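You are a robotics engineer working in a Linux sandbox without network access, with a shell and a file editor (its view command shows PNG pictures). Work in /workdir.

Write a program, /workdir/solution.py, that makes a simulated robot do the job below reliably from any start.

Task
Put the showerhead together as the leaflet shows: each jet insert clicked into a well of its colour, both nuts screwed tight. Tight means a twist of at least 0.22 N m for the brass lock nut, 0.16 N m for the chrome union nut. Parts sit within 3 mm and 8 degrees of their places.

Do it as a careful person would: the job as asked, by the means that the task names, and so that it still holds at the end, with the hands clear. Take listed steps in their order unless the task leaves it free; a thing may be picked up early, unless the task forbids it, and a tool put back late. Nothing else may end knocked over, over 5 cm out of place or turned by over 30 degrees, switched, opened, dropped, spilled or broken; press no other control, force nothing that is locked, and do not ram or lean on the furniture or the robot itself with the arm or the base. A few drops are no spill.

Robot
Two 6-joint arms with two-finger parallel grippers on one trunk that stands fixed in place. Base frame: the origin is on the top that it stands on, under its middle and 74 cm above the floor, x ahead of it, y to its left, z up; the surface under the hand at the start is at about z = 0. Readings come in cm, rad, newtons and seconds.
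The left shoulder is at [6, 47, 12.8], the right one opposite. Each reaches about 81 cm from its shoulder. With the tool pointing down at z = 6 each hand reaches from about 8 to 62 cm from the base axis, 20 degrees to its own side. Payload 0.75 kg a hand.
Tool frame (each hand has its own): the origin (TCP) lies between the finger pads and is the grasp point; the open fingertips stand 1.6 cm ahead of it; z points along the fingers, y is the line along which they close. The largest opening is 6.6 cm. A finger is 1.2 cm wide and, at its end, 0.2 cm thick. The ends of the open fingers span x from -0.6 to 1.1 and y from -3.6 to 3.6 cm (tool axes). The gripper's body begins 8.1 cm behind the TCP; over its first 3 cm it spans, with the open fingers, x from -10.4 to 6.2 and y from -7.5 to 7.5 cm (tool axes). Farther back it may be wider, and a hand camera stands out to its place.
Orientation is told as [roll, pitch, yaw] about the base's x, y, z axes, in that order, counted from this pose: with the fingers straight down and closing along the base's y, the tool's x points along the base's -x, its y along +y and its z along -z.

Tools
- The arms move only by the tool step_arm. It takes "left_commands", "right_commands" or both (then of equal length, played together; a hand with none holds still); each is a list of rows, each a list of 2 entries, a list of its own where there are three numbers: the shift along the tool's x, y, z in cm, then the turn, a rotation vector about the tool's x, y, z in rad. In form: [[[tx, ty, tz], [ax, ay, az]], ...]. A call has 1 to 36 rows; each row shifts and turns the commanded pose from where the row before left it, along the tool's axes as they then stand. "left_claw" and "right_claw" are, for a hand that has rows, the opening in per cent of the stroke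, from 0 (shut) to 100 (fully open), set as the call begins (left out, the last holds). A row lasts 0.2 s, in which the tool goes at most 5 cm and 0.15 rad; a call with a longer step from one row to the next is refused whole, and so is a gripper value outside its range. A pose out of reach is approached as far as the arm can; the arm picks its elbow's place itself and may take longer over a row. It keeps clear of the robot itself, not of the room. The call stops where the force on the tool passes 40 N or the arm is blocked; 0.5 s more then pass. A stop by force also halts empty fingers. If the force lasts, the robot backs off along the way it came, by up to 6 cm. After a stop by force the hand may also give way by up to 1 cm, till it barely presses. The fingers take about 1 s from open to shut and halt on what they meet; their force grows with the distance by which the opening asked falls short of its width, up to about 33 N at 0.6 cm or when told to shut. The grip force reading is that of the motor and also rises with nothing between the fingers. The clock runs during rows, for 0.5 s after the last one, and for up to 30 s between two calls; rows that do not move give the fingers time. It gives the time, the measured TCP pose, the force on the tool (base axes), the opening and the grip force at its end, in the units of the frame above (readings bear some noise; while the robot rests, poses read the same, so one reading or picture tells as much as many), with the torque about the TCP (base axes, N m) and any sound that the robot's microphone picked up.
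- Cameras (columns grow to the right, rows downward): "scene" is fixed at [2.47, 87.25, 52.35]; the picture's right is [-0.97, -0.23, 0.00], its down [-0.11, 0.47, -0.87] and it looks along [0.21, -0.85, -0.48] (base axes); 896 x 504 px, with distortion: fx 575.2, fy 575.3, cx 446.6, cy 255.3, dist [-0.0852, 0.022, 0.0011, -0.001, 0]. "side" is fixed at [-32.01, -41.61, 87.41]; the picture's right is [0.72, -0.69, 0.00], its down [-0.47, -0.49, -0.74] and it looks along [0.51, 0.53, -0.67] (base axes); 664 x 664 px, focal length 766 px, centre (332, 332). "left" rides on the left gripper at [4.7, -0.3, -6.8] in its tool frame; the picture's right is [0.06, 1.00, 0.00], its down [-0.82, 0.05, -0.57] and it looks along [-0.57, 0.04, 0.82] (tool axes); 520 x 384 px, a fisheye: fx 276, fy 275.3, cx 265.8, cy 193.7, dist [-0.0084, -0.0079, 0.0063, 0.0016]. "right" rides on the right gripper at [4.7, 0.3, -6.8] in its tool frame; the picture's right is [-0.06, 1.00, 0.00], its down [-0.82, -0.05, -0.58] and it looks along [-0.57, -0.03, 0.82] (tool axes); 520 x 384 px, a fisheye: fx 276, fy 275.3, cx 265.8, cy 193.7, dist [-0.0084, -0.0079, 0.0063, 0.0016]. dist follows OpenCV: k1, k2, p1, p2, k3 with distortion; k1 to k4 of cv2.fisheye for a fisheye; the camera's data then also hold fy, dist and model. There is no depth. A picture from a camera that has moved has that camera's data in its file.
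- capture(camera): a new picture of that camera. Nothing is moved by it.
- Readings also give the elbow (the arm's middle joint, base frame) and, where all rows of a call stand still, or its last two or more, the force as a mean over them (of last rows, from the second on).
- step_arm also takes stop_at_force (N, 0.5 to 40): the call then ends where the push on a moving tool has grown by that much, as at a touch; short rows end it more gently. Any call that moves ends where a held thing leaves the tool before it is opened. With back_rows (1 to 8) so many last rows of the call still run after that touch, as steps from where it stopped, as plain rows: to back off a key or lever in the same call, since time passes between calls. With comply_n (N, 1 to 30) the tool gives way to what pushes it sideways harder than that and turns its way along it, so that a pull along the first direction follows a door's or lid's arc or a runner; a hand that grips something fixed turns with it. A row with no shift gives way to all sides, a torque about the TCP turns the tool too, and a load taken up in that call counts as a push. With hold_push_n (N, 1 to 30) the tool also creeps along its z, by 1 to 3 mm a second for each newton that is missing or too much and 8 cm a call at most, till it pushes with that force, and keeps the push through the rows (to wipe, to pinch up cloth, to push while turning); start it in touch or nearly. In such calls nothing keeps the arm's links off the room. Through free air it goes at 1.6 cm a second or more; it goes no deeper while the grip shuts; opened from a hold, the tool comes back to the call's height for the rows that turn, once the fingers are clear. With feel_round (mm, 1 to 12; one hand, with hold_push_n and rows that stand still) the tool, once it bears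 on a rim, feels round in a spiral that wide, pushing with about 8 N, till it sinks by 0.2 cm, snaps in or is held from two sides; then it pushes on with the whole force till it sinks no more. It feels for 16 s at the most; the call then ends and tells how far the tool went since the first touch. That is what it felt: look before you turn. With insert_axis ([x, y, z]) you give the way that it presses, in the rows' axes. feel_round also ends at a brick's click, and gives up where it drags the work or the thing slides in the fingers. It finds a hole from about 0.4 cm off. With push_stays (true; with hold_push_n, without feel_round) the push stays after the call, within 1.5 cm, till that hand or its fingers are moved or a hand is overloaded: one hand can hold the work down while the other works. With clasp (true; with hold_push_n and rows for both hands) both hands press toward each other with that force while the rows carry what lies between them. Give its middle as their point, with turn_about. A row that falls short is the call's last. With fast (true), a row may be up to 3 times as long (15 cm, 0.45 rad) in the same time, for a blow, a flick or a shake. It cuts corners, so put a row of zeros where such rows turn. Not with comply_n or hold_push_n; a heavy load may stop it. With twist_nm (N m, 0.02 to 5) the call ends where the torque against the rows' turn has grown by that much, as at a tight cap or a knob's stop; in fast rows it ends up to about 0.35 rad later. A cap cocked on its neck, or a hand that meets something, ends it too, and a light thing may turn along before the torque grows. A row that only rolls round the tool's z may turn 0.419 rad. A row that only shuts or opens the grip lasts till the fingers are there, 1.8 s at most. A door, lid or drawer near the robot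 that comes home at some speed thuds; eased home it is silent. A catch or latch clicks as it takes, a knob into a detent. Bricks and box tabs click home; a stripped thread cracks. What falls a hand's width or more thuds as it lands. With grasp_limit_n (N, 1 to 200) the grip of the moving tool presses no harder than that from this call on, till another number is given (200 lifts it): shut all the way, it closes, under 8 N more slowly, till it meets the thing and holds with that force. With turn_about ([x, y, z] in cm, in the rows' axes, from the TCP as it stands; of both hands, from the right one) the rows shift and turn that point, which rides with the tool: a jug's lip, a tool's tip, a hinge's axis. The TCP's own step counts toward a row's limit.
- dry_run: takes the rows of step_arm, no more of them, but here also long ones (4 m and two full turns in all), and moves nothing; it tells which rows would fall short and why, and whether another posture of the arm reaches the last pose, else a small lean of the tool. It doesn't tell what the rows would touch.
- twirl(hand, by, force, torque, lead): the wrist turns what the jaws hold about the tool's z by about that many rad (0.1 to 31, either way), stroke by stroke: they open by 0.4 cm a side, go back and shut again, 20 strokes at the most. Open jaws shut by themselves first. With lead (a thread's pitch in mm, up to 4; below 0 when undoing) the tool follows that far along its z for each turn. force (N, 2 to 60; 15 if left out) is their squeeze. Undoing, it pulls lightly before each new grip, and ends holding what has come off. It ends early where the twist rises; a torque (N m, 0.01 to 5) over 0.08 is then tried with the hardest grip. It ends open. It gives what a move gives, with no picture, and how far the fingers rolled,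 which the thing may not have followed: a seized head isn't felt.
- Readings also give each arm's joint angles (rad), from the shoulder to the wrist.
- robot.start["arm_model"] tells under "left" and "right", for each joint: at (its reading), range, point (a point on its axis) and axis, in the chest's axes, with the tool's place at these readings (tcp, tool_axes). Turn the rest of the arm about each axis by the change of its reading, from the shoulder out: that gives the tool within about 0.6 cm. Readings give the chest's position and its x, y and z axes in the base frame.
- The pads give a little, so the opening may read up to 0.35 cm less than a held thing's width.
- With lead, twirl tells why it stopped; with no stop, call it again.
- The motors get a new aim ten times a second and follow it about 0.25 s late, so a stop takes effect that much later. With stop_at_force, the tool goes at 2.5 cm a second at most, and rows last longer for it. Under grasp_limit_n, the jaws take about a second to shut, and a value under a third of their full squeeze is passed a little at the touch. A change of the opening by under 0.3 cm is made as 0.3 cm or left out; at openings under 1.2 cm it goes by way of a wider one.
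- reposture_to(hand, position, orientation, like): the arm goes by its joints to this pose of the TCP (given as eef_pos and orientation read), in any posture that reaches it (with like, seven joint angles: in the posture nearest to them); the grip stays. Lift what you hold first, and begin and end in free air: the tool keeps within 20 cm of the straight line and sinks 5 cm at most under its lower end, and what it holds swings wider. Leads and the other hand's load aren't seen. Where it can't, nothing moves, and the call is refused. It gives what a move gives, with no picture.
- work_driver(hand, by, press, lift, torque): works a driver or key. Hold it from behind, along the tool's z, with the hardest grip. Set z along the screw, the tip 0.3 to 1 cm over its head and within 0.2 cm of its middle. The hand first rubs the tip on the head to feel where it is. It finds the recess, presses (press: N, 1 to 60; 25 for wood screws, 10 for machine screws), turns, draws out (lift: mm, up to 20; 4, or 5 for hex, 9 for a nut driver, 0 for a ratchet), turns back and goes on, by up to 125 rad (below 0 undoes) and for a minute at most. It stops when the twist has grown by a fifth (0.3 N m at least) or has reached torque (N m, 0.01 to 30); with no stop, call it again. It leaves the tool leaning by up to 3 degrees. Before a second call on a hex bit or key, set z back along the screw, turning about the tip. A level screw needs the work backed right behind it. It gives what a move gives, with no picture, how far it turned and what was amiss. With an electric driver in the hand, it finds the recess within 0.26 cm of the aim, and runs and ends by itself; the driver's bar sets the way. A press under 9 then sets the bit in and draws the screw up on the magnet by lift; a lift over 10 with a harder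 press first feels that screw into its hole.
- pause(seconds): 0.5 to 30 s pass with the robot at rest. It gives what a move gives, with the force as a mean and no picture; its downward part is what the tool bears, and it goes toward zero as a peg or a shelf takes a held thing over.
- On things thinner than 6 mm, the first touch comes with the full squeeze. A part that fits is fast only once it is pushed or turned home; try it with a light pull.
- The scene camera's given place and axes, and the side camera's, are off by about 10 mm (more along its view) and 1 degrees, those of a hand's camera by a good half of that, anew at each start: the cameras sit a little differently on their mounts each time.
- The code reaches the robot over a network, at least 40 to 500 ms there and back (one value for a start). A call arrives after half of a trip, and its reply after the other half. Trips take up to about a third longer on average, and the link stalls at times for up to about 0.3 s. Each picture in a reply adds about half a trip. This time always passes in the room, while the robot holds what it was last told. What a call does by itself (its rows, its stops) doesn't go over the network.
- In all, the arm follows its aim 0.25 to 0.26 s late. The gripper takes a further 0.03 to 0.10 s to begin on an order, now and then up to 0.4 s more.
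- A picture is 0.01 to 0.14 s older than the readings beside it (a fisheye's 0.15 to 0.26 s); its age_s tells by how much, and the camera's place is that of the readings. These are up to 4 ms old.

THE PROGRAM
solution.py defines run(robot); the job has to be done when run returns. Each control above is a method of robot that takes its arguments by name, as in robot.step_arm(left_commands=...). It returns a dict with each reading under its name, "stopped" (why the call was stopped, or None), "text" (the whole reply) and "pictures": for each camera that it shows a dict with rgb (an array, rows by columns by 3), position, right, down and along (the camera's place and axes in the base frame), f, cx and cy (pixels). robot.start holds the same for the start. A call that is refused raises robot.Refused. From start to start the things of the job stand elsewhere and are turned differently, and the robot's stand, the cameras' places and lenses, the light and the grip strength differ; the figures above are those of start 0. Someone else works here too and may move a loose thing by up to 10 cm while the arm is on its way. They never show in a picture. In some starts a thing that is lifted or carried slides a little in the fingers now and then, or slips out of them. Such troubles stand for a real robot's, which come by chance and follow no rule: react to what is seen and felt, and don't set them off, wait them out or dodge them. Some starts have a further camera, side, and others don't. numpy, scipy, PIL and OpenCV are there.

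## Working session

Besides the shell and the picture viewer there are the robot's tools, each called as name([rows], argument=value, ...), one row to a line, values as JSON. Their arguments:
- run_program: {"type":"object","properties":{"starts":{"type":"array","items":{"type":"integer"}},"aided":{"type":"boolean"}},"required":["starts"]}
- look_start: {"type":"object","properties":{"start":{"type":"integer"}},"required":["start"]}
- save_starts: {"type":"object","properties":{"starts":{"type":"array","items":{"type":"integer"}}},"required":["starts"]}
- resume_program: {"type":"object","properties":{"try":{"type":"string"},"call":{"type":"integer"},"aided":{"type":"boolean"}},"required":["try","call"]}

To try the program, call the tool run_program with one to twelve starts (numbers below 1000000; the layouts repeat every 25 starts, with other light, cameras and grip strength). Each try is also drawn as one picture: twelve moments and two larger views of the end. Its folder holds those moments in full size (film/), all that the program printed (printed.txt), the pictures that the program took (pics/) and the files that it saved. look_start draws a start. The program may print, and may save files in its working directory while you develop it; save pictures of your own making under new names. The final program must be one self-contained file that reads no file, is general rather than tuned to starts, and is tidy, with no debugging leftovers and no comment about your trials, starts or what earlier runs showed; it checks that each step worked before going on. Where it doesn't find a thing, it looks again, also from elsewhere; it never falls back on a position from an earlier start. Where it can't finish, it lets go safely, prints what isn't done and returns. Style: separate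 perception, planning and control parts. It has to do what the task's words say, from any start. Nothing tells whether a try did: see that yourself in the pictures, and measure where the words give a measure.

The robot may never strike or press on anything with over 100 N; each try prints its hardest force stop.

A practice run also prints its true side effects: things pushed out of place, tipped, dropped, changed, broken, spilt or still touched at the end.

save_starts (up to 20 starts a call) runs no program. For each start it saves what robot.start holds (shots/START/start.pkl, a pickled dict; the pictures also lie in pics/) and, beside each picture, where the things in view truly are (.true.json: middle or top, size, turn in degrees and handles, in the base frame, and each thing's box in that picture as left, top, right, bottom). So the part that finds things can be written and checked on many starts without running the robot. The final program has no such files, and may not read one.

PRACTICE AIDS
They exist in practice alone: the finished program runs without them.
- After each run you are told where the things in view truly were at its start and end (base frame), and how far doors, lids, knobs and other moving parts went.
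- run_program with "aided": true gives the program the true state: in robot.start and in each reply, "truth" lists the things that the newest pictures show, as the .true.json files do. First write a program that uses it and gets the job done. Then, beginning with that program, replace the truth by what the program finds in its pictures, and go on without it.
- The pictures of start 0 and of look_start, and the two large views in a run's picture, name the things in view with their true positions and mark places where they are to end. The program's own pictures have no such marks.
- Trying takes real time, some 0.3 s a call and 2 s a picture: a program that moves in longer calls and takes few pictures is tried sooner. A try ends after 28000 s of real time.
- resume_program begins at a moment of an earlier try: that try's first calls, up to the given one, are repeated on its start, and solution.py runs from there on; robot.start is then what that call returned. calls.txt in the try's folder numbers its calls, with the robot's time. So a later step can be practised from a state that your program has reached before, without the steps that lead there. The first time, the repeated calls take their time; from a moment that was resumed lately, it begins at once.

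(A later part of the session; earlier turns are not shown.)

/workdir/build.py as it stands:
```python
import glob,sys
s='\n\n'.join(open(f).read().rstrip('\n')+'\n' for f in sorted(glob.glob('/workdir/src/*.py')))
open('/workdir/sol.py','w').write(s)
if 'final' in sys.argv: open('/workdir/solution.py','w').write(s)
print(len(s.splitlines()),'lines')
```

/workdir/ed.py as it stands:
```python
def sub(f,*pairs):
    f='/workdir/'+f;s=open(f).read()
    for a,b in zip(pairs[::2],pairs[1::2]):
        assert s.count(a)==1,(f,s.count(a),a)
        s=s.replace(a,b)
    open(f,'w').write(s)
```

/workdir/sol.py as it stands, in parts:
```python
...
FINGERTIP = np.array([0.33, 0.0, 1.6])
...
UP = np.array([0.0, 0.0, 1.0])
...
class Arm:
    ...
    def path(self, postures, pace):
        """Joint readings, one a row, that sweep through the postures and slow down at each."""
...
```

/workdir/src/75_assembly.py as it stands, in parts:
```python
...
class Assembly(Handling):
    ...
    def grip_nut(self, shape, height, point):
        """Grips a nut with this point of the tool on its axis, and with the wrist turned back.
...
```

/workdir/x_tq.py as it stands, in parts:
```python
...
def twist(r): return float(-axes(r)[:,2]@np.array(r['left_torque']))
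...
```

```bash
cd /workdir && cat src/75_assembly.py && cat x_nuts2.py x_nuts.py && cat t_nuts.py t_walk.py
```

```text
# =============================================================================
# Control: mounting the parts
# =============================================================================

# The twist that a nut needs and the twist aimed at, in N m, and its thread's pitch. The aim leaves room for drag
# that the wrist feels but that does not hold the nut, of which the lock nut has much.
Thread = namedtuple("Thread", "needed goal pitch")
THREADS = {LOCK_NUT: Thread(0.22, 0.5, 0.14), UNION_NUT: Thread(0.16, 0.3, 0.16)}
# How far the wrist turns a nut in one stroke, and how far it twists a part to and fro that sticks; in rad.
STROKE, SWAY = 4.8, 0.4
# A nut is held here for long strokes. For a hard twist it is held in the middle of the fingertips instead.
ON_WRIST_AXIS = FINGERTIP * UP
# Where to try a part in turn, as shifts from where its place is seen to be.
SHIFTS = ([np.zeros(3)] * 2 + [0.15 * heading(np.radians(turn)) for turn in (0, 180, 90, 270)]
          + [0.28 * heading(np.radians(turn)) for turn in (45, 225, 135, 315)])


class Assembly(Handling):
    """Builds the showerhead up on its face plate."""

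    def __init__(self, robot):
        super().__init__(robot)
        self.stack, self.begun, self.plate_in_doubt = None, None, False

    def prepare(self):
        self.calibrate()
        self.stack = Stack(self.world.kit)
        self.search(PARTS_LIST, 24)
        self.stack.measure(self.look_at_stack(WELL_TOP))

    def look_at_stack(self, height, turn=0):
        """Two slanting views of the plate's axis at this height, from both sides of a turn."""
        arm, target = self.builder, apply(self.stack.pose, height * UP)
        nearer = np.sign(wrapped(bearing(-arm.pose[:3, 0]) - bearing(target - arm.model.shoulder))) or 1.0
        return [self.look_at(arm, target, [(distance, turn + side * 50, -10) for distance in (16, 18, 20, 22)])
                for side in (nearer, -nearer)]

    def mount(self, shapes):
        """Mounts a part of one of these shapes. One that was begun and let go may have come to rest at its place."""
        arm = self.builder
        if self.begun is not None and arm.load is None and self.views_in_place(self.begun, SEATS[self.begun].rest):
            self.return_to(self.begun)
        else:
            self.fetch(shapes)
            self.put_on(arm.load.shape)
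        if self.begun in THREADS:
            free = self.screw_on(self.begun)
            if self.begun is UNION_NUT:
                self.retighten_lock_nut(free)
        self.lift(arm, 3.5)
        self.confirm(self.begun)

    def put_on(self, shape):
        """Puts the held part onto its place and lets go of it; an insert is clicked in."""
        arm = self.builder
        if self.plate_in_doubt:
            self.stack.measure(self.look_at_stack(SEATS[shape].entry + 3.0))
        yaw, self.begun, self.plate_in_doubt = mounting_yaw(arm.model, self.stack, shape), shape, True
        arm.snapped = False
        self.go(arm, arm.model.readings_for(self.tool_over_place(SEATS[shape].entry + 1.3, yaw)))
        self.set_in(yaw)
        if shape in INSERTS.values():
            self.press(26.0)
            arm.open(arm.opening + 1.0)
            if not arm.snapped:
                self.press_with_fingertips(shape, yaw)
        else:
            arm.open(arm.opening + GRIPS[shape].width / 2.5)

    def return_to(self, shape):
        """Goes on with a part that rests at its place: an insert is pressed, a nut gets the fingers round it."""
        arm, yaw = self.builder, mounting_yaw(self.builder.model, self.stack, shape)
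        tool = tool_for(hold_for(shape, 0.0), self.stack.target(shape, SEATS[shape].rest), tool_axes(yaw))
        self.go(arm, arm.model.readings_for(shifted(tool, 3.0 * UP)), GRIPS[shape].width + 1.6)
        if shape in INSERTS.values():
            self.press_with_fingertips(shape, yaw)
        elif shape in THREADS and not self.close_in(arm, tool):
            self.lift(arm, 3.5)
            raise Trouble("the fingers do not get round it")

    def tool_over_place(self, height, yaw, shift=0.0):
        """The tool pose that has the foot of the builder's load at this height over its place."""
        shape, hold = self.builder.load
        return tool_for(hold, shifted(self.stack.target(shape, height), shift), tool_axes(yaw))

    def set_in(self, yaw):
        """Brings the held part over its place and lowers it, with small shifts in turn, until it rests there."""
        arm, seat = self.builder, SEATS[self.builder.load.shape]
        for shift in SHIFTS:
            if not upright(self.check_hold(arm), 25.0):
                raise Trouble("it has turned in the fingers")
            foot, tool = arm.load.hold[:3, 3], self.tool_over_place(0.0, yaw, shift)
            for height in (0.8, 0.5, 0.25):
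                arm.move(shifted(tool, (seat.entry + height) * UP), CREEP)
            miss = arm.settle(apply(tool, foot) + (seat.entry + 0.25) * UP, foot, (0.08, 0.2))
            if np.hypot(*miss[:2]) < 0.4 and self.slide_on(tool):
                return
            arm.relax()
            arm.move(self.tool_over_place(seat.entry + 1.3, yaw), SLOW / 2, rest=1)
        raise Trouble("it does not go onto its place")

    def slide_on(self, tool):
        """Takes the held part straight down; tells whether it came to rest.

        The washer only slides while it is twisted, and the stem hides how it lies in the fingers.
        """
        arm, shape = self.builder, self.builder.load.shape
        seat, sway = SEATS[shape], 0.0 if shape in INSERTS.values() else SWAY
        if shape is WASHER:
            arm.lower(tool, descent(seat), sway=sway)
            return self.height_of_load() < seat.rest + 0.45
        arm.lower(tool, descent(seat))
        if self.height_of_load() > seat.rest + 0.22:
            arm.push(10.0)
            arm.lower(tool, [height for height in descent(seat) if height < self.height_of_load() - 0.2], 8.0, sway)
        self.check_hold(arm, least_slip=0.35)
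        return self.height_of_load() < seat.rest + 0.25

    def height_of_load(self):
        return apply(inverse(self.stack.pose), (self.builder.pose @ self.builder.load.hold)[:3, 3])[2]

    def press_with_fingertips(self, shape, yaw):
        """Presses on the top of the insert that rests in its well, with the fingers nearly shut."""
        arm, top = self.builder, self.stack.target(shape, SEATS[shape].rest + shape.height)[:3, 3]
        tool = frame(top - tool_axes(yaw) @ FINGERTIP, tool_axes(yaw))
        arm.move(shifted(tool, 1.0 * UP), SLOW / 2)
        arm.step([STILL] * 5, 0.6)
        arm.move(shifted(tool, 0.4 * UP), CREEP)
        arm.settle(top + 0.4 * UP, FINGERTIP, (0.12, 0.2))
        arm.lower(tool, (0.1, -0.15, -0.4, -0.6))
        self.press(31.0)
        arm.relax()

    def press(self, most):
        """Presses down ever harder, until an insert clicks or the force has grown to most."""
        arm = self.builder
        for _ in range(7):
            if arm.snapped or arm.force[2] > most or not arm.push(min(max(arm.force[2], 8.0) + 9.0, most + 5.0)):
                break

    def screw_on(self, shape):
        """Turns the nut that rests on its thread, stroke by stroke, until it is tight; gives its free run's twist."""
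        height, free = SEATS[shape].rest, []
        for _ in range(14):
            height = self.grip_nut(shape, height, ON_WRIST_AXIS)
            ran_freely = self.turn_nut(THREADS[shape].pitch, free)
            self.release_nut(shape)
            if not ran_freely and self.tighten(shape, height, np.median(free)):
                return np.median(free)
        raise Trouble("it does not get tight")

    def retighten_lock_nut(self, free):
        """Tightens the lock nut again, under the union nut, since it eases while the parts above it are mounted."""
        start = self.builder.pose[2, 3]
        tight = self.tighten(LOCK_NUT, SEATS[UNION_NUT].home, free)
        self.lift(self.builder, start - self.builder.pose[2, 3])
        if not tight:
            raise Trouble("the lock nut under it is not tight")

    def grip_nut(self, shape, height, point):
        """Grips a nut with this point of the tool on its axis, and with the wrist turned back.

        It goes by the uppermost nut, which is looked for at this height; gives the height at which that is seen.
        """
        arm, upper = self.builder, self.begun
        arm.travel([np.r_[arm.joints[:5], STROKE / 2]], 1.25, rest=1)
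        fit = self.stack.sight([arm.look()], upper, height)
        if fit.share > 0.4:
            height = float(np.clip(fit.pose[2, 3] - self.stack.pose[2, 3], SEATS[upper].home, SEATS[upper].rest + 0.3))
        foot = (fit.pose if fit.share > 0.4 else self.stack.target(upper, height))[:3, 3]
        level = height if shape is upper else SEATS[shape].home - 0.2
        tips = np.r_[foot[:2], self.stack.pose[2, 3] + level + GRIPS[shape].tips]
        axes = turn_onto(arm.pose[:3, 2], -UP) @ arm.pose[:3, :3]
        arm.move(frame(tips - axes @ point, axes), CREEP)
        arm.settle(tips, point, (0.08, 0.12))
        arm.shut(GRIPS[shape].force)
        if not self.holds_nut(shape):
            self.release_nut(shape)
            self.lift(arm, 3.5)
            raise Trouble("the fingers missed it")
        return height

    def holds_nut(self, shape):
        return abs(self.builder.opening - GRIPS[shape].width) < 0.35

    def release_nut(self, shape):
        self.builder.open(GRIPS[shape].width + 1.2)

    def turn_nut(self, pitch, free):
        """One stroke, sinking with the thread; tells whether it ran freely to its end, and notes the twist of that."""
        arm, start = self.builder, self.builder.joints
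        end = arm.model.readings_for(shifted(arm.pose, -(0.04 + pitch * STROKE / (2 * np.pi)) * UP), start, slack=True)
        for quarter in np.array_split(np.linspace(start, end - [0, 0, 0, 0, 0, STROKE], 49)[1:], 4):
            if not arm.follow(quarter, twist_nm=0.1):
                free += [0.1] * (not free)
                return False
            free.append(arm.twist)
        return True

    def tighten(self, shape, height, free):
        """Twists a nut against its seat, with a new grip where the fingers slip; tells whether it got tight."""
        thread, most = THREADS[shape], 0.0
        for _ in range(3):
            height = self.grip_nut(shape, height, FINGERTIP)
            most = max(most, self.twist_on(shape, free))
            self.release_nut(shape)
            if not 0.65 * thread.needed < most < 0.9 * thread.goal:
                break
        return most > 1.25 * thread.needed

    def twist_on(self, shape, free):
        """Turns on in small steps until the twist beyond that of a free run reaches its goal; gives the most it did.

        Readings are noisy, so it goes by the mean of two in a row. It ends where the fingers wander off the nut.
        """
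        arm, thread, most, twists = self.builder, THREADS[shape], 0.0, [0.0]
        start = apply(arm.pose, FINGERTIP)
        for step in range(26):
            arm.command([arm.aim - [0, 0, 0, 0, 0, 0.035]])
            twists.append(arm.twist - free)
            most = max(most, np.mean(twists[-2:]))
            wanders = flat_distance(apply(arm.pose, FINGERTIP), start) > 0.45 or not self.holds_nut(shape)
            if most >= thread.goal or wanders or (step > 14 and most < 0.62 * thread.needed):
                break
        return most

    def views_in_place(self, shape, height):
        """Views that show a part seated at its place, down to this height; or None. One that sits crooked is loose."""
        expected, crooked = Part(shape, self.stack.target(shape, height), score=0.0), []
        self.world.loose.append(expected)
        for turn in (0, 35, -35):
            views = self.look_at_stack(SEATS[shape].home + shape.height / 2, turn)
            fit = self.stack.find(views, shape, height)
            if fit is not None and self.stack.seats(shape, fit.pose, height):
                self.world.clear(expected)
                return views
            crooked += [] if fit is None else [fit]
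            if len(crooked) == 2:
                break
        self.world.clear(expected)
        if crooked:
            pose = max(crooked, key=lambda fit: fit.share).pose
            self.world.loose.append(Part(shape, pose, shape.lowest(pose), sure=True))
        return None

    def confirm(self, shape):
        """Makes sure that the part just mounted is home, and sees where the plate now is."""
        views = self.views_in_place(shape, SEATS[shape].home)
        if views is None:
            raise Trouble("it is not seen seated at its place")
        if shape in INSERTS.values() and not self.builder.snapped:
            raise Trouble("it has not clicked in")
        self.world.mounted.append(Part(shape, self.stack.target(shape, SEATS[shape].home)))
        self.stack.add(shape)
        self.begun, self.plate_in_doubt = None, not self.stack.measure(views)
import sys;sys.path.append('/workdir')
import x_nuts,tracer,rec,snapio,sol
from sol import *
def go(robot):
    tracer.R[0]=robot
    h=snapio.load(robot,'050_start326_512')
    print(h.tighten(LOCK_NUT,7.2,0.05));h.lift(h.builder,3.5);h.confirm(LOCK_NUT)
    build(h);h.finish()
run=rec.wrap(go)
"""dev: traced run that logs the nuts' true angles, and undoes both nuts at the end to measure their hold."""
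import sys;sys.path.append('/workdir')
import pickle,tracer,rec,sol,numpy as np
from tracer import R,HOOK,say
from sol import *
LOG=[]
def angles():
    t=R[0].capture(camera='left')['truth']
    return [next((x['yaw'] for x in t if x['name']==n),np.nan) for n in ('chrome union nut','brass lock nut','face plate')]
def note(*a):
    LOG.append(a);pickle.dump(LOG,open('nuts.pkl','wb'))
def after_twist(r,h,g,f):
    a=angles();note('twist',THREADS[g].needed,r,f,a);say('ANGLES',a)
HOOK['twist_on']=after_twist
def undo(h,shape,n):
    arm=h.builder
    h.grip_nut(shape,SEATS[UNION_NUT].home,FINGERTIP);arm.open(arm.opening+1.3)
    arm.travel([np.r_[arm.joints[:5],0.5]],1.25,rest=1)
    free=[]
    for k in range(6):
        arm.command([arm.aim+[0,0,0,0,0,0.035]]);free.append(arm.twist)
    arm.shut(200);out=[]
    for k in range(n):
        arm.command([arm.aim+[0,0,0,0,0,0.035]])
        out.append([np.mean(free[2:])-arm.twist]+angles())
        if k>12 and np.mean([o[0] for o in out[-7:]])<0.06: break
    arm.open(arm.opening+1.3);note('undo',shape.name,np.array(out))
_finish=Assembly.finish
def finish(h):
    _finish(h)
    if h.world.to_mount(): return
    say('TRUTH',[(t['name'].split()[-1],t['centre']) for t in R[0].capture(camera='scene')['truth']])
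    h.begun=UNION_NUT;h.return_to(UNION_NUT);note('end',angles())
    undo(h,UNION_NUT,40);undo(h,LOCK_NUT,50);h.lift(h.builder,6)
Assembly.finish=finish
run=tracer.run
import pickle,sys,glob,numpy as np
w=lambda a:(a+180)%360-180
for d in sorted(glob.glob('/workdir/runs/%s_*'%sys.argv[1])):
    try: L=pickle.load(open(d+'/nuts.pkl','rb'))
    except Exception: print(d,'none'); continue
    end=[l[1] for l in L if l[0]=='end']
    if not end: print(d,'no end'); continue
    u0,l0,p0=end[0]
    if np.isnan(p0): p0=-92
    rl=lambda l,p:w(l-(-91 if np.isnan(p) else p)-(l0-p0)); ru=lambda u,l:w(u-l-(u0-l0))
    print(d[-3:],'twists:',' '.join(('L%.2f@%+.0f'%(l[2],rl(*l[4][1:])) if l[1]>0.2 else 'U%.2f@%+.0f(L%+.0f)'%(l[2],ru(*l[4][:2]),rl(*l[4][1:]))) for l in L if l[0]=='twist'))
    for l in L:
        if l[0]=='undo':
            A=l[2]; rel=np.array([ru(a[1],a[2]) if 'union' in l[1] else rl(a[2],a[3]) for a in A])
            bins=[(b,A[(rel>=b)&(rel<b+4),0]) for b in range(2,50,4)]
            print('    undo',l[1].split()[1],'peak %.2f'%A[:,0].max(),' '.join('%d:%.2f'%(b+2,np.median(t)) for b,t in bins if len(t)))
import sys,re,glob,rec,numpy as np
from scipy.spatial.transform import Rotation
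def axes(r): return Rotation.from_euler('xyz',r['left_orientation']).as_matrix()@np.diag([-1,1,-1])
for d in sorted(glob.glob('/workdir/runs/'+sys.argv[1])):
    L=rec.load(d); T=open(d+'/out.txt').read().split('\n'); last=None; k=0
    for l in T:
        m=re.match(r'\[(\d+) ',l)
        if m and 'shut ->' in l: last=int(m[1])
        if m and 'twist_on ->' in l:
            k+=1
            if k>int(sys.argv[2]): break
            R=[L[i][2] for i in range(last,int(m[1])+1)]
            A=axes(R[0]); tip=lambda r:np.array(r['left_eef_pos'])+1.6*axes(r)[:,2]
            print(d[-3:],'goal',l.split('goal ')[1][:4],'grip',R[0]['left_finger_force'])
            S=R[1::2] if len(R)>20 else R[1:]
            print('   tq',' '.join('%d'%(-100*axes(r)[:,2]@np.array(r['left_torque'])) for r in R[1:]))
            if len(R)>16:
                print('   x ',' '.join('%d'%round(10*axes(r)[:,0]@(tip(r)-tip(R[0]))) for r in R[1:]))
                print('   w ',' '.join('%d'%round(100*(r['left_gripper_width']-3.5)) for r in R[1:]))
```

```bash
cd /workdir && cat src/60_arm.py src/80_job.py && cat src/00_head.py
```

```text
# =============================================================================
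# Control: one arm
# =============================================================================

STILL = [[0.0, 0.0, 0.0], [0.0, 0.0, 0.0]]
# Paces, as shares of the full one.
CREEP, SLOW = 0.07, 0.4


class Arm:
    """Moves a tool to true poses, making up for the joints' friction.

    Friction acts like play: a joint only follows once its command leads by a few mrad. The arm
    keeps track of how much of that play is taken up, and leads the command accordingly.
    """

    PLAY = np.array([0.003, 0.011, 0.0075, 0.003, 0.0033, 0.002])
    STIFFNESS = np.array([100.0, 530.0, 170.0, 40.0, 90.0, 30.0])
    # A greater lag than these, at rest and under load, means that the robot has set the command by itself.
    MOST_SAG, MOST_LEAD = 0.02, 0.12
    ROW_SHIFT, ROW_TURN, ROWS = 3.6, 0.115, 36

    def __init__(self, robot, side):
        self.robot, self.side = robot, side
        self.model = ArmModel(robot.start, side)
        self.bias, self.offsets, self.cast = np.zeros(6), [], None
        self.load, self.snapped = None, False
        self.read(robot.start)
        self.aim = self.joints.copy()

    def listen(self, reply):
        self.snapped |= "snap" in reply["text"]

    def read(self, reply):
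        self.listen(reply)
        axes = Rotation.from_euler("xyz", reply[self.side + "_orientation"]).as_matrix() @ FINGERS_DOWN
        joints = np.array(reply[self.side + "_joint angles"])[self.model.used]
        self.reported = frame(reply[self.side + "_eef_pos"], axes)
        exact = self.model.joints_at(nudged(self.reported, np.median(self.offsets or [np.zeros(6)], axis=0)), joints)
        self.joints = first([exact, joints])
        self.opening = reply[self.side + "_gripper_width"]
        self.force = np.array(reply.get(self.side + "_mean force", reply[self.side + "_contact_force"]))
        self.twist = -axes[:, 2] @ reply[self.side + "_torque"]

    @property
    def pose(self):
        return self.model.tool(self.joints)

    def look(self):
        """A view from the hand. Its readings lie a little off those of the moves, which are made to agree with it."""
        reply = self.robot.capture(camera=self.side)
        self.listen(reply)
        view = View(reply["pictures"][self.side], self.model, self.joints, self.opening, self.cast)
        self.offsets.append(difference(self.model.chain(view.readings)[0], self.reported))
        self.joints, self.cast = view.readings, view.cast
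        return view

    def step(self, rows, opening=None, **options):
        if opening is not None:
            options[self.side + "_claw"] = float(np.clip(100 * opening / FULL_OPENING, 0, 100))
        try:
            reply = self.robot.step_arm(**{self.side + "_commands": rows}, **options)
        except self.robot.Refused as refusal:
            raise Trouble(f"a move of the {self.side} arm was refused: {refusal}") from refusal
        self.read(reply)
        return reply

    def shut(self, force):
        self.step([STILL] * 7, 0.0, grasp_limit_n=force)

    def open(self, opening):
        self.relax()
        self.step([STILL] * 4, opening)
        self.load = None

    def rows_through(self, aims):
        """Rows that take the command through these joint aims."""
        rows, previous = [], self.model.chain(self.aim)[0]
        for aim in aims:
            pose = self.model.chain(aim)[0]
            move = inverse(previous) @ pose
            shift, turn = move[:3, 3], rotation_vector(move[:3, :3])
            parts = int(max(np.linalg.norm(shift) / 4.9, np.linalg.norm(turn) / 0.148)) + 1
            for k in range(parts):
                rows.append([(rotation(-turn * k / parts) @ shift / parts).tolist(), (turn / parts).tolist()])
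            previous = pose
        return rows

    def command(self, aims, opening=None, rest=0, **options):
        """Takes the command through joint aims; tells whether the arm went along to the end."""
        rows = self.rows_through(aims) + [STILL] * rest
        for part in np.array_split(np.arange(len(rows)), -(-len(rows) // self.ROWS)):
            reply = self.step([rows[i] for i in part], opening, **options)
            if reply["stopped"] or "out of reach" in reply["text"]:
                self.start_afresh()
                return False
            opening = None
        self.aim = aims[-1]
        if np.abs(self.aim - self.joints).max() > self.MOST_LEAD:
            self.start_afresh()
            return False
        return True

    def start_afresh(self):
        """After the robot has set the command by itself, takes it to lie where the tool is."""
        self.aim = self.joints.copy()

    def follow(self, path, opening=None, rest=0, **options):
        """Goes through joint readings, one a row; tells whether it got to the end unstopped."""
        direction, previous, turning_point, aims = np.zeros(6), self.joints, self.joints, [self.aim]
        for joints in path:
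            moves = np.abs(joints - previous) > 0.0006
            turning_point = np.where(moves & (np.sign(joints - previous) != direction), previous, turning_point)
            direction = np.where(moves, np.sign(joints - previous), direction)
            previous = np.where(moves, joints, previous)
            aims.append(np.where(direction != 0, joints + self.bias + self.PLAY * direction, self.aim))
        aims[0] = (aims[0] + aims[1]) / 2
        if not self.command(aims, opening, rest, **options):
            return False
        if np.linalg.norm(self.force) < 4.5:
            lead = self.aim - self.joints
            trust = np.clip((self.joints - turning_point) * direction / 0.015, 0.0, 1.0) * np.where(
                np.abs(self.joints - turning_point) < 0.04, 0.5, 1.0)
            self.bias = np.clip(self.bias + trust * (lead - self.PLAY * direction - self.bias),
                                lead - 1.15 * self.PLAY, lead + 1.15 * self.PLAY)
        if np.abs(self.bias).max() > self.MOST_SAG:
            self.aim, self.bias = self.aim - self.bias, np.zeros(6)
        return True

    def push(self, force):
        """Leads the command so that the tool's push comes nearer to straight down with this force."""
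        jacobian = self.model.jacobian(self.joints, apply(self.pose, FINGERTIP))[:3] / 100
        step = jacobian.T @ (self.force - force * UP) / self.STIFFNESS * [0, 1, 1, 0, 1, 0]
        return self.command([self.aim + share * step for share in (0.3, 0.6, 0.85, 1.0)], rest=3)

    def relax(self):
        """Takes back the command's lead, so that the tool no longer presses on anything."""
        slack = np.clip(self.aim, *(self.joints + self.bias + side * self.PLAY for side in (-1, 1)))
        if np.abs(slack - self.aim).max() > 0.002:
            self.command([(self.aim + slack) / 2, slack])

    def path(self, postures, pace):
        """Joint readings, one a row, that sweep through the postures and slow down at each."""
        path, joints = [], self.joints
        for posture in postures:
            if posture is not postures[-1] and np.abs(posture - joints).max() < 0.01:
                continue
            knots, joints = np.array([joints] + sweep(self.model, joints, posture)), posture
            poses = [self.model.tool(knot) for knot in knots]
            steps = np.array([difference(*pair) for pair in zip(poses[1:], poses)])
            rows = np.maximum(np.linalg.norm(steps[:, :3], axis=1) / self.ROW_SHIFT,
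                              np.linalg.norm(steps[:, 3:], axis=1) / self.ROW_TURN) / pace
            lengths = np.r_[0.0, np.cumsum(rows + 1e-6)]
            speeds = np.r_[np.ones(int(lengths[-1]) + 1), 0.4, 0.1]
            marks = np.cumsum(speeds) / speeds.sum() * lengths[-1]
            path += list(np.array([np.interp(marks, lengths, column) for column in knots.T]).T)
        return path

    def travel(self, postures, pace=1.0, **options):
        return self.follow(self.path(postures, pace), **options)

    def move(self, pose, pace=1.0, **options):
        """Goes straight to a tool pose nearby; tells whether it got there unstopped."""
        posture = self.model.readings_for(pose, self.joints, slack=True)
        return posture is not None and self.travel([posture], pace, **options)

    def settle(self, goal, point=FINGERTIP, tolerance=(0.06, 0.15)):
        """Brings a point of the tool to goal, to within a level and an upright tolerance; gives what is missing."""
        for attempt in range(8):
            here = apply(self.pose, point)
            miss = goal - here
            if attempt == 7 or (np.hypot(*miss[:2]) < tolerance[0] and abs(miss[2]) < tolerance[1]):
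                return miss
            outward = heading(bearing(here - self.model.shoulder))
            axes = np.array([cross(UP, outward), UP, outward])
            errors, jacobian = axes @ miss, axes @ self.model.jacobian(self.joints, here)[:3]
            wanted = np.abs(errors) > [0.55 * tolerance[0], 0.8 * tolerance[1], 0.55 * tolerance[0]]
            wanted[2] |= wanted[1]
            joints = np.array([0, 1, 4 if abs(errors[2]) < 0.3 else 2])[wanted]
            step = np.zeros(6)
            step[joints] = np.linalg.solve(jacobian[wanted][:, joints], errors[wanted])
            self.follow([self.joints + share * step for share in (0.4, 0.75, 1.0)])

    def twist_to(self, pose, sway):
        """Goes to a tool pose nearby while the wrist turns to and fro once; tells whether it got there unstopped."""
        posture = self.model.readings_for(pose, self.joints, slack=True)
        if posture is None:
            return False
        path = np.linspace(self.joints, posture, 17)[1:]
        path[:, 5] += np.interp(np.arange(1, 17), [0, 4, 12, 16], [0.0, sway, -sway, 0.0])
        return self.follow(path, rest=2)

    def lower(self, tool, heights, firmness=4.5, sway=0.0):
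        """Goes down by way of these heights over a tool pose, until the tool bears on something."""
        free = np.clip(self.force[2], 0.0, 3.0)
        for pose in (shifted(tool, height * UP) for height in heights):
            arrived = self.twist_to(pose, sway) if sway else self.move(pose, CREEP, rest=2)
            if not arrived or self.force[2] > free + firmness:
                break
# =============================================================================
# The job
# =============================================================================

def mount_next(assembly):
    """Mounts the part that is next in the leaflet's order, the inserts in any order; tells whether that worked."""
    left = assembly.world.to_mount()
    shapes = [shape for shape in INSERTS.values() if shape in left] or left[:1]
    for _ in range(5):
        try:
            assembly.mount(shapes)
            return True
        except Trouble as trouble:
            print(f"{' or '.join(shape.name for shape in shapes)}: {trouble}")
    return False


def build(assembly):
    while assembly.world.to_mount() and mount_next(assembly):
        pass


def run(robot):
    assembly = Assembly(robot)
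    try:
        assembly.prepare()
        build(assembly)
    except Exception as error:
        print(f"The work had to stop: {error}")
    assembly.finish()
    left = [shape.name for shape in assembly.world.to_mount()]
    print("Not mounted: " + ", ".join(left) if left else "The showerhead is put together.")
"""Puts the showerhead together as its leaflet shows. Lengths are in cm, in the robot's base frame."""

import contextlib
import functools
import itertools
from collections import namedtuple

import cv2
import numpy as np
from scipy.optimize import least_squares
from scipy.spatial.transform import Rotation

# =============================================================================
# What is known beforehand: the robot's build and the kit's sizes
# =============================================================================

CAMERA_SEAT = {"left": ((4.71, -0.28, -6.82), (-28.07, -26.43, 83.63)),
               "right": ((4.71, 0.28, -6.82), (-26.86, -28.52, 90.20))}
WRIST_TO_TCP = 20.0
WRIST_REACH = 60.0
FULL_OPENING = 6.6
FINGERTIP = np.array([0.33, 0.0, 1.6])
# Cuts through a finger: z, least and most x, and how far its two faces lie outside the opening.
FINGER = np.array([[1.6, -0.16, 0.82, 0.0, 0.2], [-1.0, -1.12, 1.38, 0.25, 1.23], [-2.0, -1.47, 1.65, 0.355, 1.7],
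                   [-3.9, -2.6, 2.1, 0.45, 2.6], [-4.9, -3.3, 2.9, 0.5, 2.9], [-6.0, -3.2, 2.8, 0.5, 2.9],
                   [-8.0, -2.7, 2.3, 0.5, 2.9]])
# The hand's rail, its two cameras and its wrist, as spans along the tool's x, y and z.
HAND_BOXES = (((-3.8, 2.2), (-7.6, 7.6), (-11.0, -7.8)), ((3.3, 6.3), (-1.8, 1.8), (-9.3, -6.9)),
              ((-10.4, -4.0), (-2.5, 2.5), (-14.5, -10.0)), ((-3.0, 3.0), (-3.0, 3.0), (-21.0, -11.5)))
# The trunk as pillars (x, y, radius, top), and an arm's base as (radius, top).
ROBOT_PILLARS = ((0.0, 0.0, 5.0, 5.5), (0.0, 0.0, 4.0, 10.5), (-2.0, 0.0, 3.5, 60.0))
ARM_BASE = ((11.0, 2.5), (7.5, 16.0))

# The kit's frame has its origin on the table under the face plate's stem, x away from the plate's tab.
BOARD_MIDDLE = np.array([-1.2, 0.0])
BOARD_HALF = np.array([13.5, 31.0])
BOARD_TOP = 0.9
BOARD_MARGIN = 0.29
PLATE_RADIUS = 6.7
WELL_CIRCLE = 4.3
WELL_RADIUS = 1.54
WELL_TOP = 1.97
WELL_FLOOR = 1.4
STEM_TOP = 8.3
# The peg that the washer comes on, as a pillar, and the height of the step that bears the washer.
PEG = (7.3, 12.5, 1.15, 2.35)
PEG_STEP = 1.8
# The plate's stem, the plate in its holder and the plate's tab, as pillars.
KIT_PILLARS = np.array([(0.0, 0.0, 0.9, STEM_TOP), (0.0, 0.0, 8.4, 2.1), (-8.0, 0.0, 1.6, 2.3)])
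# Parts lie within this span of x and y. The leaflet leans back behind it, and other things may lie beside it.
WORK_AREA = np.array([[-36.0, 14.5], [-43.0, 43.0]])
LEAFLET_FOOT = 14.5
LEAFLET_LEAN = 0.5
CLUTTER_HEIGHT = 7.5


class Trouble(Exception):
    """A step could not be done."""


class Blocked(Trouble):
    """An arm did not get where it was to go."""
```

```bash
cd /workdir && cat ed.py && python3 - <<'E'
from ed import sub
sub('src/75_assembly.py',
'''# A nut is held here for long strokes. For a hard twist it is held in the middle of the fingertips instead.
ON_WRIST_AXIS = FINGERTIP * UP
''',
'''# The points of the tool that hold a nut: on the wrist's axis for long strokes, in the pads' middle for a hard twist.
ON_WRIST_AXIS, IN_MID_PADS = FINGERTIP * UP, FINGERTIP * [0.6, 0.0, 1.0]
''',
'self.grip_nut(shape, height, FINGERTIP)','self.grip_nut(shape, height, IN_MID_PADS)')
E
sed -i 's/SEATS\[UNION_NUT\].home,FINGERTIP)/SEATS[UNION_NUT].home,IN_MID_PADS)/' x_nuts.py
python3 build.py; awk 'length>120' src/*.py; python3 /tmp/unused.py
cat > solution.py <<'E'
import sys; sys.path.insert(0,'/workdir'); sys.dont_write_bytecode=True
from x_nuts2 import run
E
ls runs | tail -15; cat tracer.py | head -80
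```

```text
def sub(f,*pairs):
    f='/workdir/'+f;s=open(f).read()
    for a,b in zip(pairs[::2],pairs[1::2]):
        assert s.count(a)==1,(f,s.count(a),a)
        s=s.replace(a,b)
    open(f,'w').write(s)
2393 lines
unused def run
044_start321
045_start321
046_start321
047_start321
048_start321
049_start321
050_start324
050_start325
050_start326
050_start327
050_start328
050_start329
050_start330
050_start331
051_start326
"""dev: traces the program's steps into out.txt (also in replays)."""
import sys;sys.path.append('/workdir')
import sol,rec,numpy as np,time,cv2
from sol import *
np.set_printoptions(precision=2,suppress=True,linewidth=200)
R=[None];T=[0];DEPTH=[0];ON=[True];HOOK={}
def now():
    r=R[0];T[0]=getattr(r,'last',r.start).get('time_s',T[0]);return f"[{r.n} t{T[0]:.0f}]"
def say(*a): print(now(),' '*DEPTH[0],*a)
def truth(shape,mid):
    T=[t for t in (R[0].truth or []) if t['name']==shape.name]
    if not T: return ''
    t=min(T,key=lambda t:np.linalg.norm(np.array(t['centre'])-mid));return f"err{mid-np.array(t['centre'])} T{t['tilt']}"
def show(x):
    if isinstance(x,Part): m=x.shape.middle(x.pose);return f"<{x.shape.name} {m} t{tilt_of(x.pose):.0f} h{np.degrees(bearing(x.pose[:3,2])):.0f} s{x.score:.2f} d{x.distance:.0f} {truth(x.shape,m)}>"
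    if isinstance(x,Grasp): return f"<grasp c{x.cost:.1f} {'L' if x.model.shoulder[1]>0 else 'R'} slant{np.degrees(slant_of(x.hold)):.0f} tilt{angle_between(x.tool[:3,2],-UP):.0f} yaw{np.degrees(bearing(-x.tool[:3,0])):.0f}>"
    if isinstance(x,Shape): return x.name
    if isinstance(x,Arm): return x.side
    if isinstance(x,Fit): return f"<fit {x.pose[:3,3]} t{tilt_of(x.pose):.1f} share{x.share:.2f}>"
    if isinstance(x,(list,tuple)): return '('+', '.join(map(show,x[:7]))+')'
    if isinstance(x,np.ndarray) and x.shape==(4,4): return f"P{x[:3,3]}"
    if isinstance(x,View): return 'view'
    if isinstance(x,float): return f'{x:.2f}'
    return str(x)
def patch(cls,name,before=None,after=None):
    raw=cls.__dict__[name] if isinstance(cls,type) else getattr(cls,name);static=isinstance(raw,staticmethod);f=raw.__func__ if static else raw
    def g(*a,**k):
        if before: say(name,before(*a,**k))
        DEPTH[0]+=bool(before)
        try: r=f(*a,**k)
        except Trouble as e:
            if before or after: say(name,'TROUBLE',e)
            raise
        finally: DEPTH[0]-=bool(before)
        if after:
            t=after(r,*a,**k)
            if t is not None: say(name,'->',t)
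        if name in HOOK: HOOK[name](r,*a,**k)
        return r
    setattr(cls,name,staticmethod(g) if static else g)
def state(a):
    foot=f" foot{(a.pose@a.load.hold)[:3,3]}" if a.load else f" tip{apply(a.pose,FINGERTIP)}"
    return f"{foot} F{a.force} o{a.opening}"+(" snapped" if a.snapped else '')
def odd(r,a,*x,**k):
    t=[l for l in r['text'].split('\n') if not l.startswith(('left_','right_','chest','time_s','left joints','right joints'))]
    return ' | '.join(t)[:200]+state(a) if t else None
patch(Arm,'step',after=odd)
patch(Arm,"lower",after=lambda r,a,*x,**k:f"{r}{state(a)}")
patch(Arm,'push',after=lambda r,a,f:f"{f}{state(a)}")
patch(Arm,'shut',after=lambda r,a,f:state(a))
patch(Arm,"settle",after=lambda r,a,*x,**k:f"{r}" if np.abs(r).max()>.12 else None)
patch(Calibration,'add_kit',after=lambda r,c,v:None if r else 'MISSED')
patch(Calibration,'add_fingers',after=lambda r,c,v:None if r else 'MISSED')
CAL=[None];_s=Calibration.solve
def solve(c): _s(c);CAL[0]=c
Calibration.solve=solve
patch(Handling,'calibrate',after=lambda r,h:f"{h.world.kit.place}")
patch(sol,'next_look',after=lambda r,w,*a:f"{show(r)} missing {len(w.missing())}")
patch(Assembly,'prepare',after=lambda r,h:'\n'+'\n'.join('      '+show(p) for p in h.world.loose if p.score<.7 or tilt_of(p.pose)>3)+f" n={len(h.world.loose)} missing {show(h.world.missing())}")
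patch(Handling,'take',before=lambda h,a,p,g:show(p)+show(g))
patch(World,'inspect',after=lambda r,*a:show(r))
def held(r,v,sh,h):
    m=sh.middle(v.tool@r[0]);return f"{h[:3,3]} sl{np.degrees(slant_of(h)):.1f} => {r[0][:3,3]} sl{np.degrees(slant_of(r[0])):.1f} share{r[1]:.2f} {truth(sh,m)}"
patch(sol,'fit_held',after=held)
patch(Handling,'put_down',before=lambda h,a:state(a))
patch(Handling,'put_on_peg',before=lambda h,a:state(a))
patch(Handling,'look_closely',before=lambda h,p:show(p))
patch(Assembly,'return_to',before=lambda h,s:show(s))
patch(Assembly,'press_with_fingertips',before=lambda h,s,y:show(s))
patch(Stack,'find',after=lambda r,s,v,sh,h:None if r is not None and s.seats(sh,r.pose,h) else 'NOT SEATED '+show(r))
patch(Assembly,'put_on',before=lambda h,s:show(h.builder.load.shape)+' '+show(h.stack.target(h.builder.load.shape,SEATS[h.builder.load.shape].rest)))
patch(Stack,'measure',after=lambda r,s,v:f"{r} {s.pose[:3,3]} yaw{np.degrees(bearing(s.pose[:3,0])):.1f}")
patch(Stack,'sight',after=lambda r,s,v,sh,h:show(r)+' '+truth(sh,sh.middle(r.pose)))
patch(Assembly,'turn_nut',after=lambda r,h,p,f:f"{r} {np.array(f[-4:])}{state(h.builder)} j6 {h.builder.joints[5]:.2f}")
patch(Assembly,'twist_on',after=lambda r,h,g,f:f"free {f:.2f} goal {THREADS[g].goal:.2f} got {r:.2f}{state(h.builder)} j6 {h.builder.joints[5]:.2f}")
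patch(Assembly,'tighten',before=lambda h,s,z,f:show(s),after=lambda r,*a:r)
def traced(robot):
    open('sol.py','w').write(open(sol.__file__).read());open('tracer.py','w').write(open(__file__).read());R[0]=robot;sol.run(robot)
run=rec.wrap(traced)
def replay(d,stop=None):
```

resume_program(try="050_start326", call=512, aided=true)

```text
start 326: the program ran to its end; ended at 1932 s after 441 calls; force stops 0; side effects: none; picture: runs/052_start326/film.png
truly, at the start (base frame, cm): spreader disc middle [38.6, 39.5, 1.8], turned -59.0 degrees; back shell middle [39.2, -11.5, 3.3], turned -90.0 degrees; rubber washer middle [41.5, 22.5, 2.1], turned -90.0 degrees; red strainer middle [7.7, 23.9, 0.7], turned -35.0 degrees; brass swivel middle [28.8, 46.7, 1.1], turned 8.0 degrees; orange jet insert middle [14.1, 2.9, 1.0], turned 118.0 degrees; green jet insert middle [28.0, -2.5, 1.9], turned -90.0 degrees; orange jet insert middle [18.4, -1.9, 1.4], turned -167.0 degrees; green jet insert middle [21.6, -19.2, 1.9], turned -70.0 degrees; orange jet insert middle [20.8, 14.4, 1.9], turned -24.0 degrees; green jet insert middle [20.7, 9.6, 1.9], turned 164.0 degrees; brass lock nut middle [26.3, 35.9, 2.2], turned 174.0 degrees; chrome union nut middle [23.4, 23.5, 2.5], turned -178.0 degrees; orange t-shirt middle [35.6, 61.8, 3.2], its own corners (two of the hem, then the upper outer ends) [[36.0, 53.9, 0.1], [35.2, 61.1, 0.1], [45.4, 66.7, 0.1], [27.9, 56.3, 0.1]], the middle of its top edge [37.9, 70.2, 0.5], 20% lying open; face plate middle [33.1, 10.0, 4.6], turned -90.0 degrees; blue work board middle [33.0, 10.0, 1.1], turned -90.0 degrees
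truly, at the end (base frame, cm): back shell middle [34.1, 9.9, 4.4], turned -49.0 degrees; rubber washer middle [34.2, 9.9, 7.0], turned -138.0 degrees; red strainer middle [34.1, 10.0, 10.0], turned 26.0 degrees; brass swivel middle [34.1, 10.0, 11.8], turned -143.0 degrees; brass lock nut middle [34.1, 9.9, 8.5], turned 171.0 degrees; chrome union nut middle [34.1, 9.9, 10.5], turned -138.0 degrees; face plate middle [33.0, 9.9, 4.6], turned -89.0 degrees; blue work board middle [33.1, 9.9, 1.1], turned -90.0 degrees; showerhead leaflet middle [60.8, 4.0, 13.3], turned -92.0 degrees
```

```bash
cd /workdir && python3 t_nuts.py 052; python3 t_walk.py '052_*' 12; grep -n "tighten\|twist_on\|TROUBLE" runs/052_start326/out.txt; cat runs/052_start326/printed.txt | tail -5
```

```text
326 twists: L0.51@+6 U0.30@+0(L+5) L0.50@+0
    undo union peak 0.30 4:0.30 8:0.28 12:0.20 16:0.17 20:0.13 24:0.10 28:0.05 32:0.05 36:0.07 40:0.03
    undo lock peak 0.32 4:0.20 8:0.24 12:0.19 16:0.14 20:0.14 24:0.06 28:0.05 32:0.03 36:0.02
326 goal 0.50 grip 25.7
   tq 18 13 6 12 27 29 37 37 37 48 55 57
326 goal 0.30 grip 26.1
   tq 19 24 28 24 22 28 31 29 38
326 goal 0.50 grip 26.0
   tq 24 37 32 31 23 23 19 10 6 7 23 31 41 52 50 57
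   x  0 0 0 0 0 1 1 0 0 0 0 -1 0 0 0 0
   w  17 21 21 21 21 21 17 17 14 10 10 10 10 10 10 10
1:[0 t1115]  tighten brass lock nut
4:[18 t1144]   twist_on -> free 0.05 goal 0.50 got 0.51 tip[33.97  9.76  7.84] F[-1.5 -0.2  0.1] o3.6 j6 2.05
6:[21 t1148]  tighten -> True
76:[242 t1680]  tighten chrome union nut
79:[257 t1699]   twist_on -> free 0.03 goal 0.30 got 0.30 tip[34.16  9.77 10.3 ] F[ 1.2 -2.9 -0.6] o3.67 j6 2.13
81:[260 t1703]  tighten -> True
82:[260 t1703]  tighten brass lock nut
85:[286 t1739]   twist_on -> free 0.03 goal 0.50 got 0.50 tip[34.11  9.69  7.86] F[ 0.6 -2.6 -0.6] o3.6 j6 1.91
87:[289 t1743]  tighten -> True
```

```bash
cd /workdir && python3 t_nuts.py 050; python3 t_nuts.py 051; python3 t_walk.py '051_*' 12
```

```text
/workdir/runs/050_start324 no end
325 twists: L0.52@+7 U0.33@+0(L+4) L0.51@+0
    undo union peak 0.32 4:0.30 8:0.31 12:0.23 16:0.18 20:0.15 24:0.10 28:0.04 32:0.05 36:0.02
    undo lock peak 0.38 4:0.17 8:0.10
326 twists: L0.45@+10 L0.00@+10 L0.00@+10 U0.32@-2(L+6) L0.42@+3 L0.44@+0 L0.40@+0
    undo union peak 0.33 4:0.32 8:0.26 12:0.22 16:0.17 20:0.11 24:0.03 28:0.02 32:0.03
    undo lock peak 0.39 4:0.22 8:0.21
327 twists: L0.51@+6 U0.33@+0(L+5) L0.50@+0
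    undo union peak 0.32 4:0.29 8:0.26 12:0.22 16:0.18 20:0.09 24:0.08 28:0.03 32:0.04
    undo lock peak 0.43 4:0.23 8:0.33 12:0.25 16:0.20 20:0.12 24:0.09 28:0.05 32:0.03 36:0.01
328 twists: L0.55@+7 U0.30@+0(L+6) L0.52@+0
    undo union peak 0.34 4:0.32 8:0.29 12:0.25 16:0.22 20:0.19 24:0.11 28:0.07 32:0.06 36:0.06 40:0.07
    undo lock peak 0.37 4:0.33 8:0.34 12:0.22 16:0.20 20:0.12 24:0.10 28:0.08 32:0.06 36:0.04 40:0.02
329 twists: L0.56@+6 U0.35@+0(L+4) L0.50@+0
    undo union peak 0.34 4:0.32 8:0.30 12:0.23 16:0.24 20:0.16 24:0.10 28:0.03 32:0.04 36:0.02
    undo lock peak 0.46 4:0.33 8:0.31 12:0.25 16:0.17 20:0.12 24:0.07 28:0.03 32:0.01
330 twists: L0.51@+9 U0.35@+0(L+3) L0.51@+0
    undo union peak 0.34 4:0.30 8:0.31 12:0.24 16:0.21 20:0.14 24:0.12 28:0.03 32:0.05 36:0.03
    undo lock peak 0.46 4:0.37 8:0.34 12:0.26 16:0.16 20:0.13 24:0.12 28:0.10 32:0.06 36:0.09 40:0.08 44:0.07 48:0.06
331 twists: L0.54@+8 U0.31@+0(L+5) L0.49@+1
    undo union peak 0.33 4:0.31 8:0.30 12:0.23 16:0.16 20:0.16 24:0.11 28:0.08 32:0.05 36:0.06 40:0.06
    undo lock peak 0.39 4:0.19 8:0.35 12:0.23 16:0.18 20:0.14 24:0.12 28:0.08 32:0.05 36:0.02
326 twists: L0.44@+11 L0.52@+8 U0.32@-1(L+6) L0.45@+3 L0.42@+3 L0.53@+0
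    undo union peak 0.31 4:0.30 8:0.29 12:0.20 16:0.18 20:0.10 24:0.03 28:0.03 32:0.02
    undo lock peak 0.39 4:0.28 8:0.12
326 goal 0.50 grip 26.3
   tq 7 14 14 7 16 31 34 36 40 45 46 51 43 39 38 27
   x  0 0 0 -1 -1 -1 -1 -2 -2 -2 -2 -2 -3 -4 -4 -5
   w  17 17 17 14 10 10 10 10 10 10 10 10 14 17 17 17
326 goal 0.50 grip 25.7
   tq 28 28 31 19 17 11 3 18 27 42 51 53 60
326 goal 0.30 grip 25.8
   tq 11 1 17 19 21 22 22 23 24 29 33 30 33 32 40
326 goal 0.50 grip 26.0
   tq 25 44 36 30 27 29 23 17 15 3 19 30 35 42 47 51 45 39
   x  0 0 0 0 -1 -1 -1 -2 -2 -2 -2 -2 -2 -3 -3 -4 -4 -5
   w  17 17 21 21 21 21 21 17 17 14 10 10 10 10 10 10 14 14
326 goal 0.50 grip 25.5
   tq 33 47 46 42 38 31 9 14 20
326 goal 0.50 grip 26.0
   tq 22 49 45 41 31 37 29 22 17 11 6 4 26 32 43 52 62
   x  0 0 0 0 -1 -1 -1 -1 -1 0 -1 -1 -1 -1 -1 -1 -2
   w  14 14 17 17 21 21 21 21 21 17 17 14 10 10 10 10 10
```

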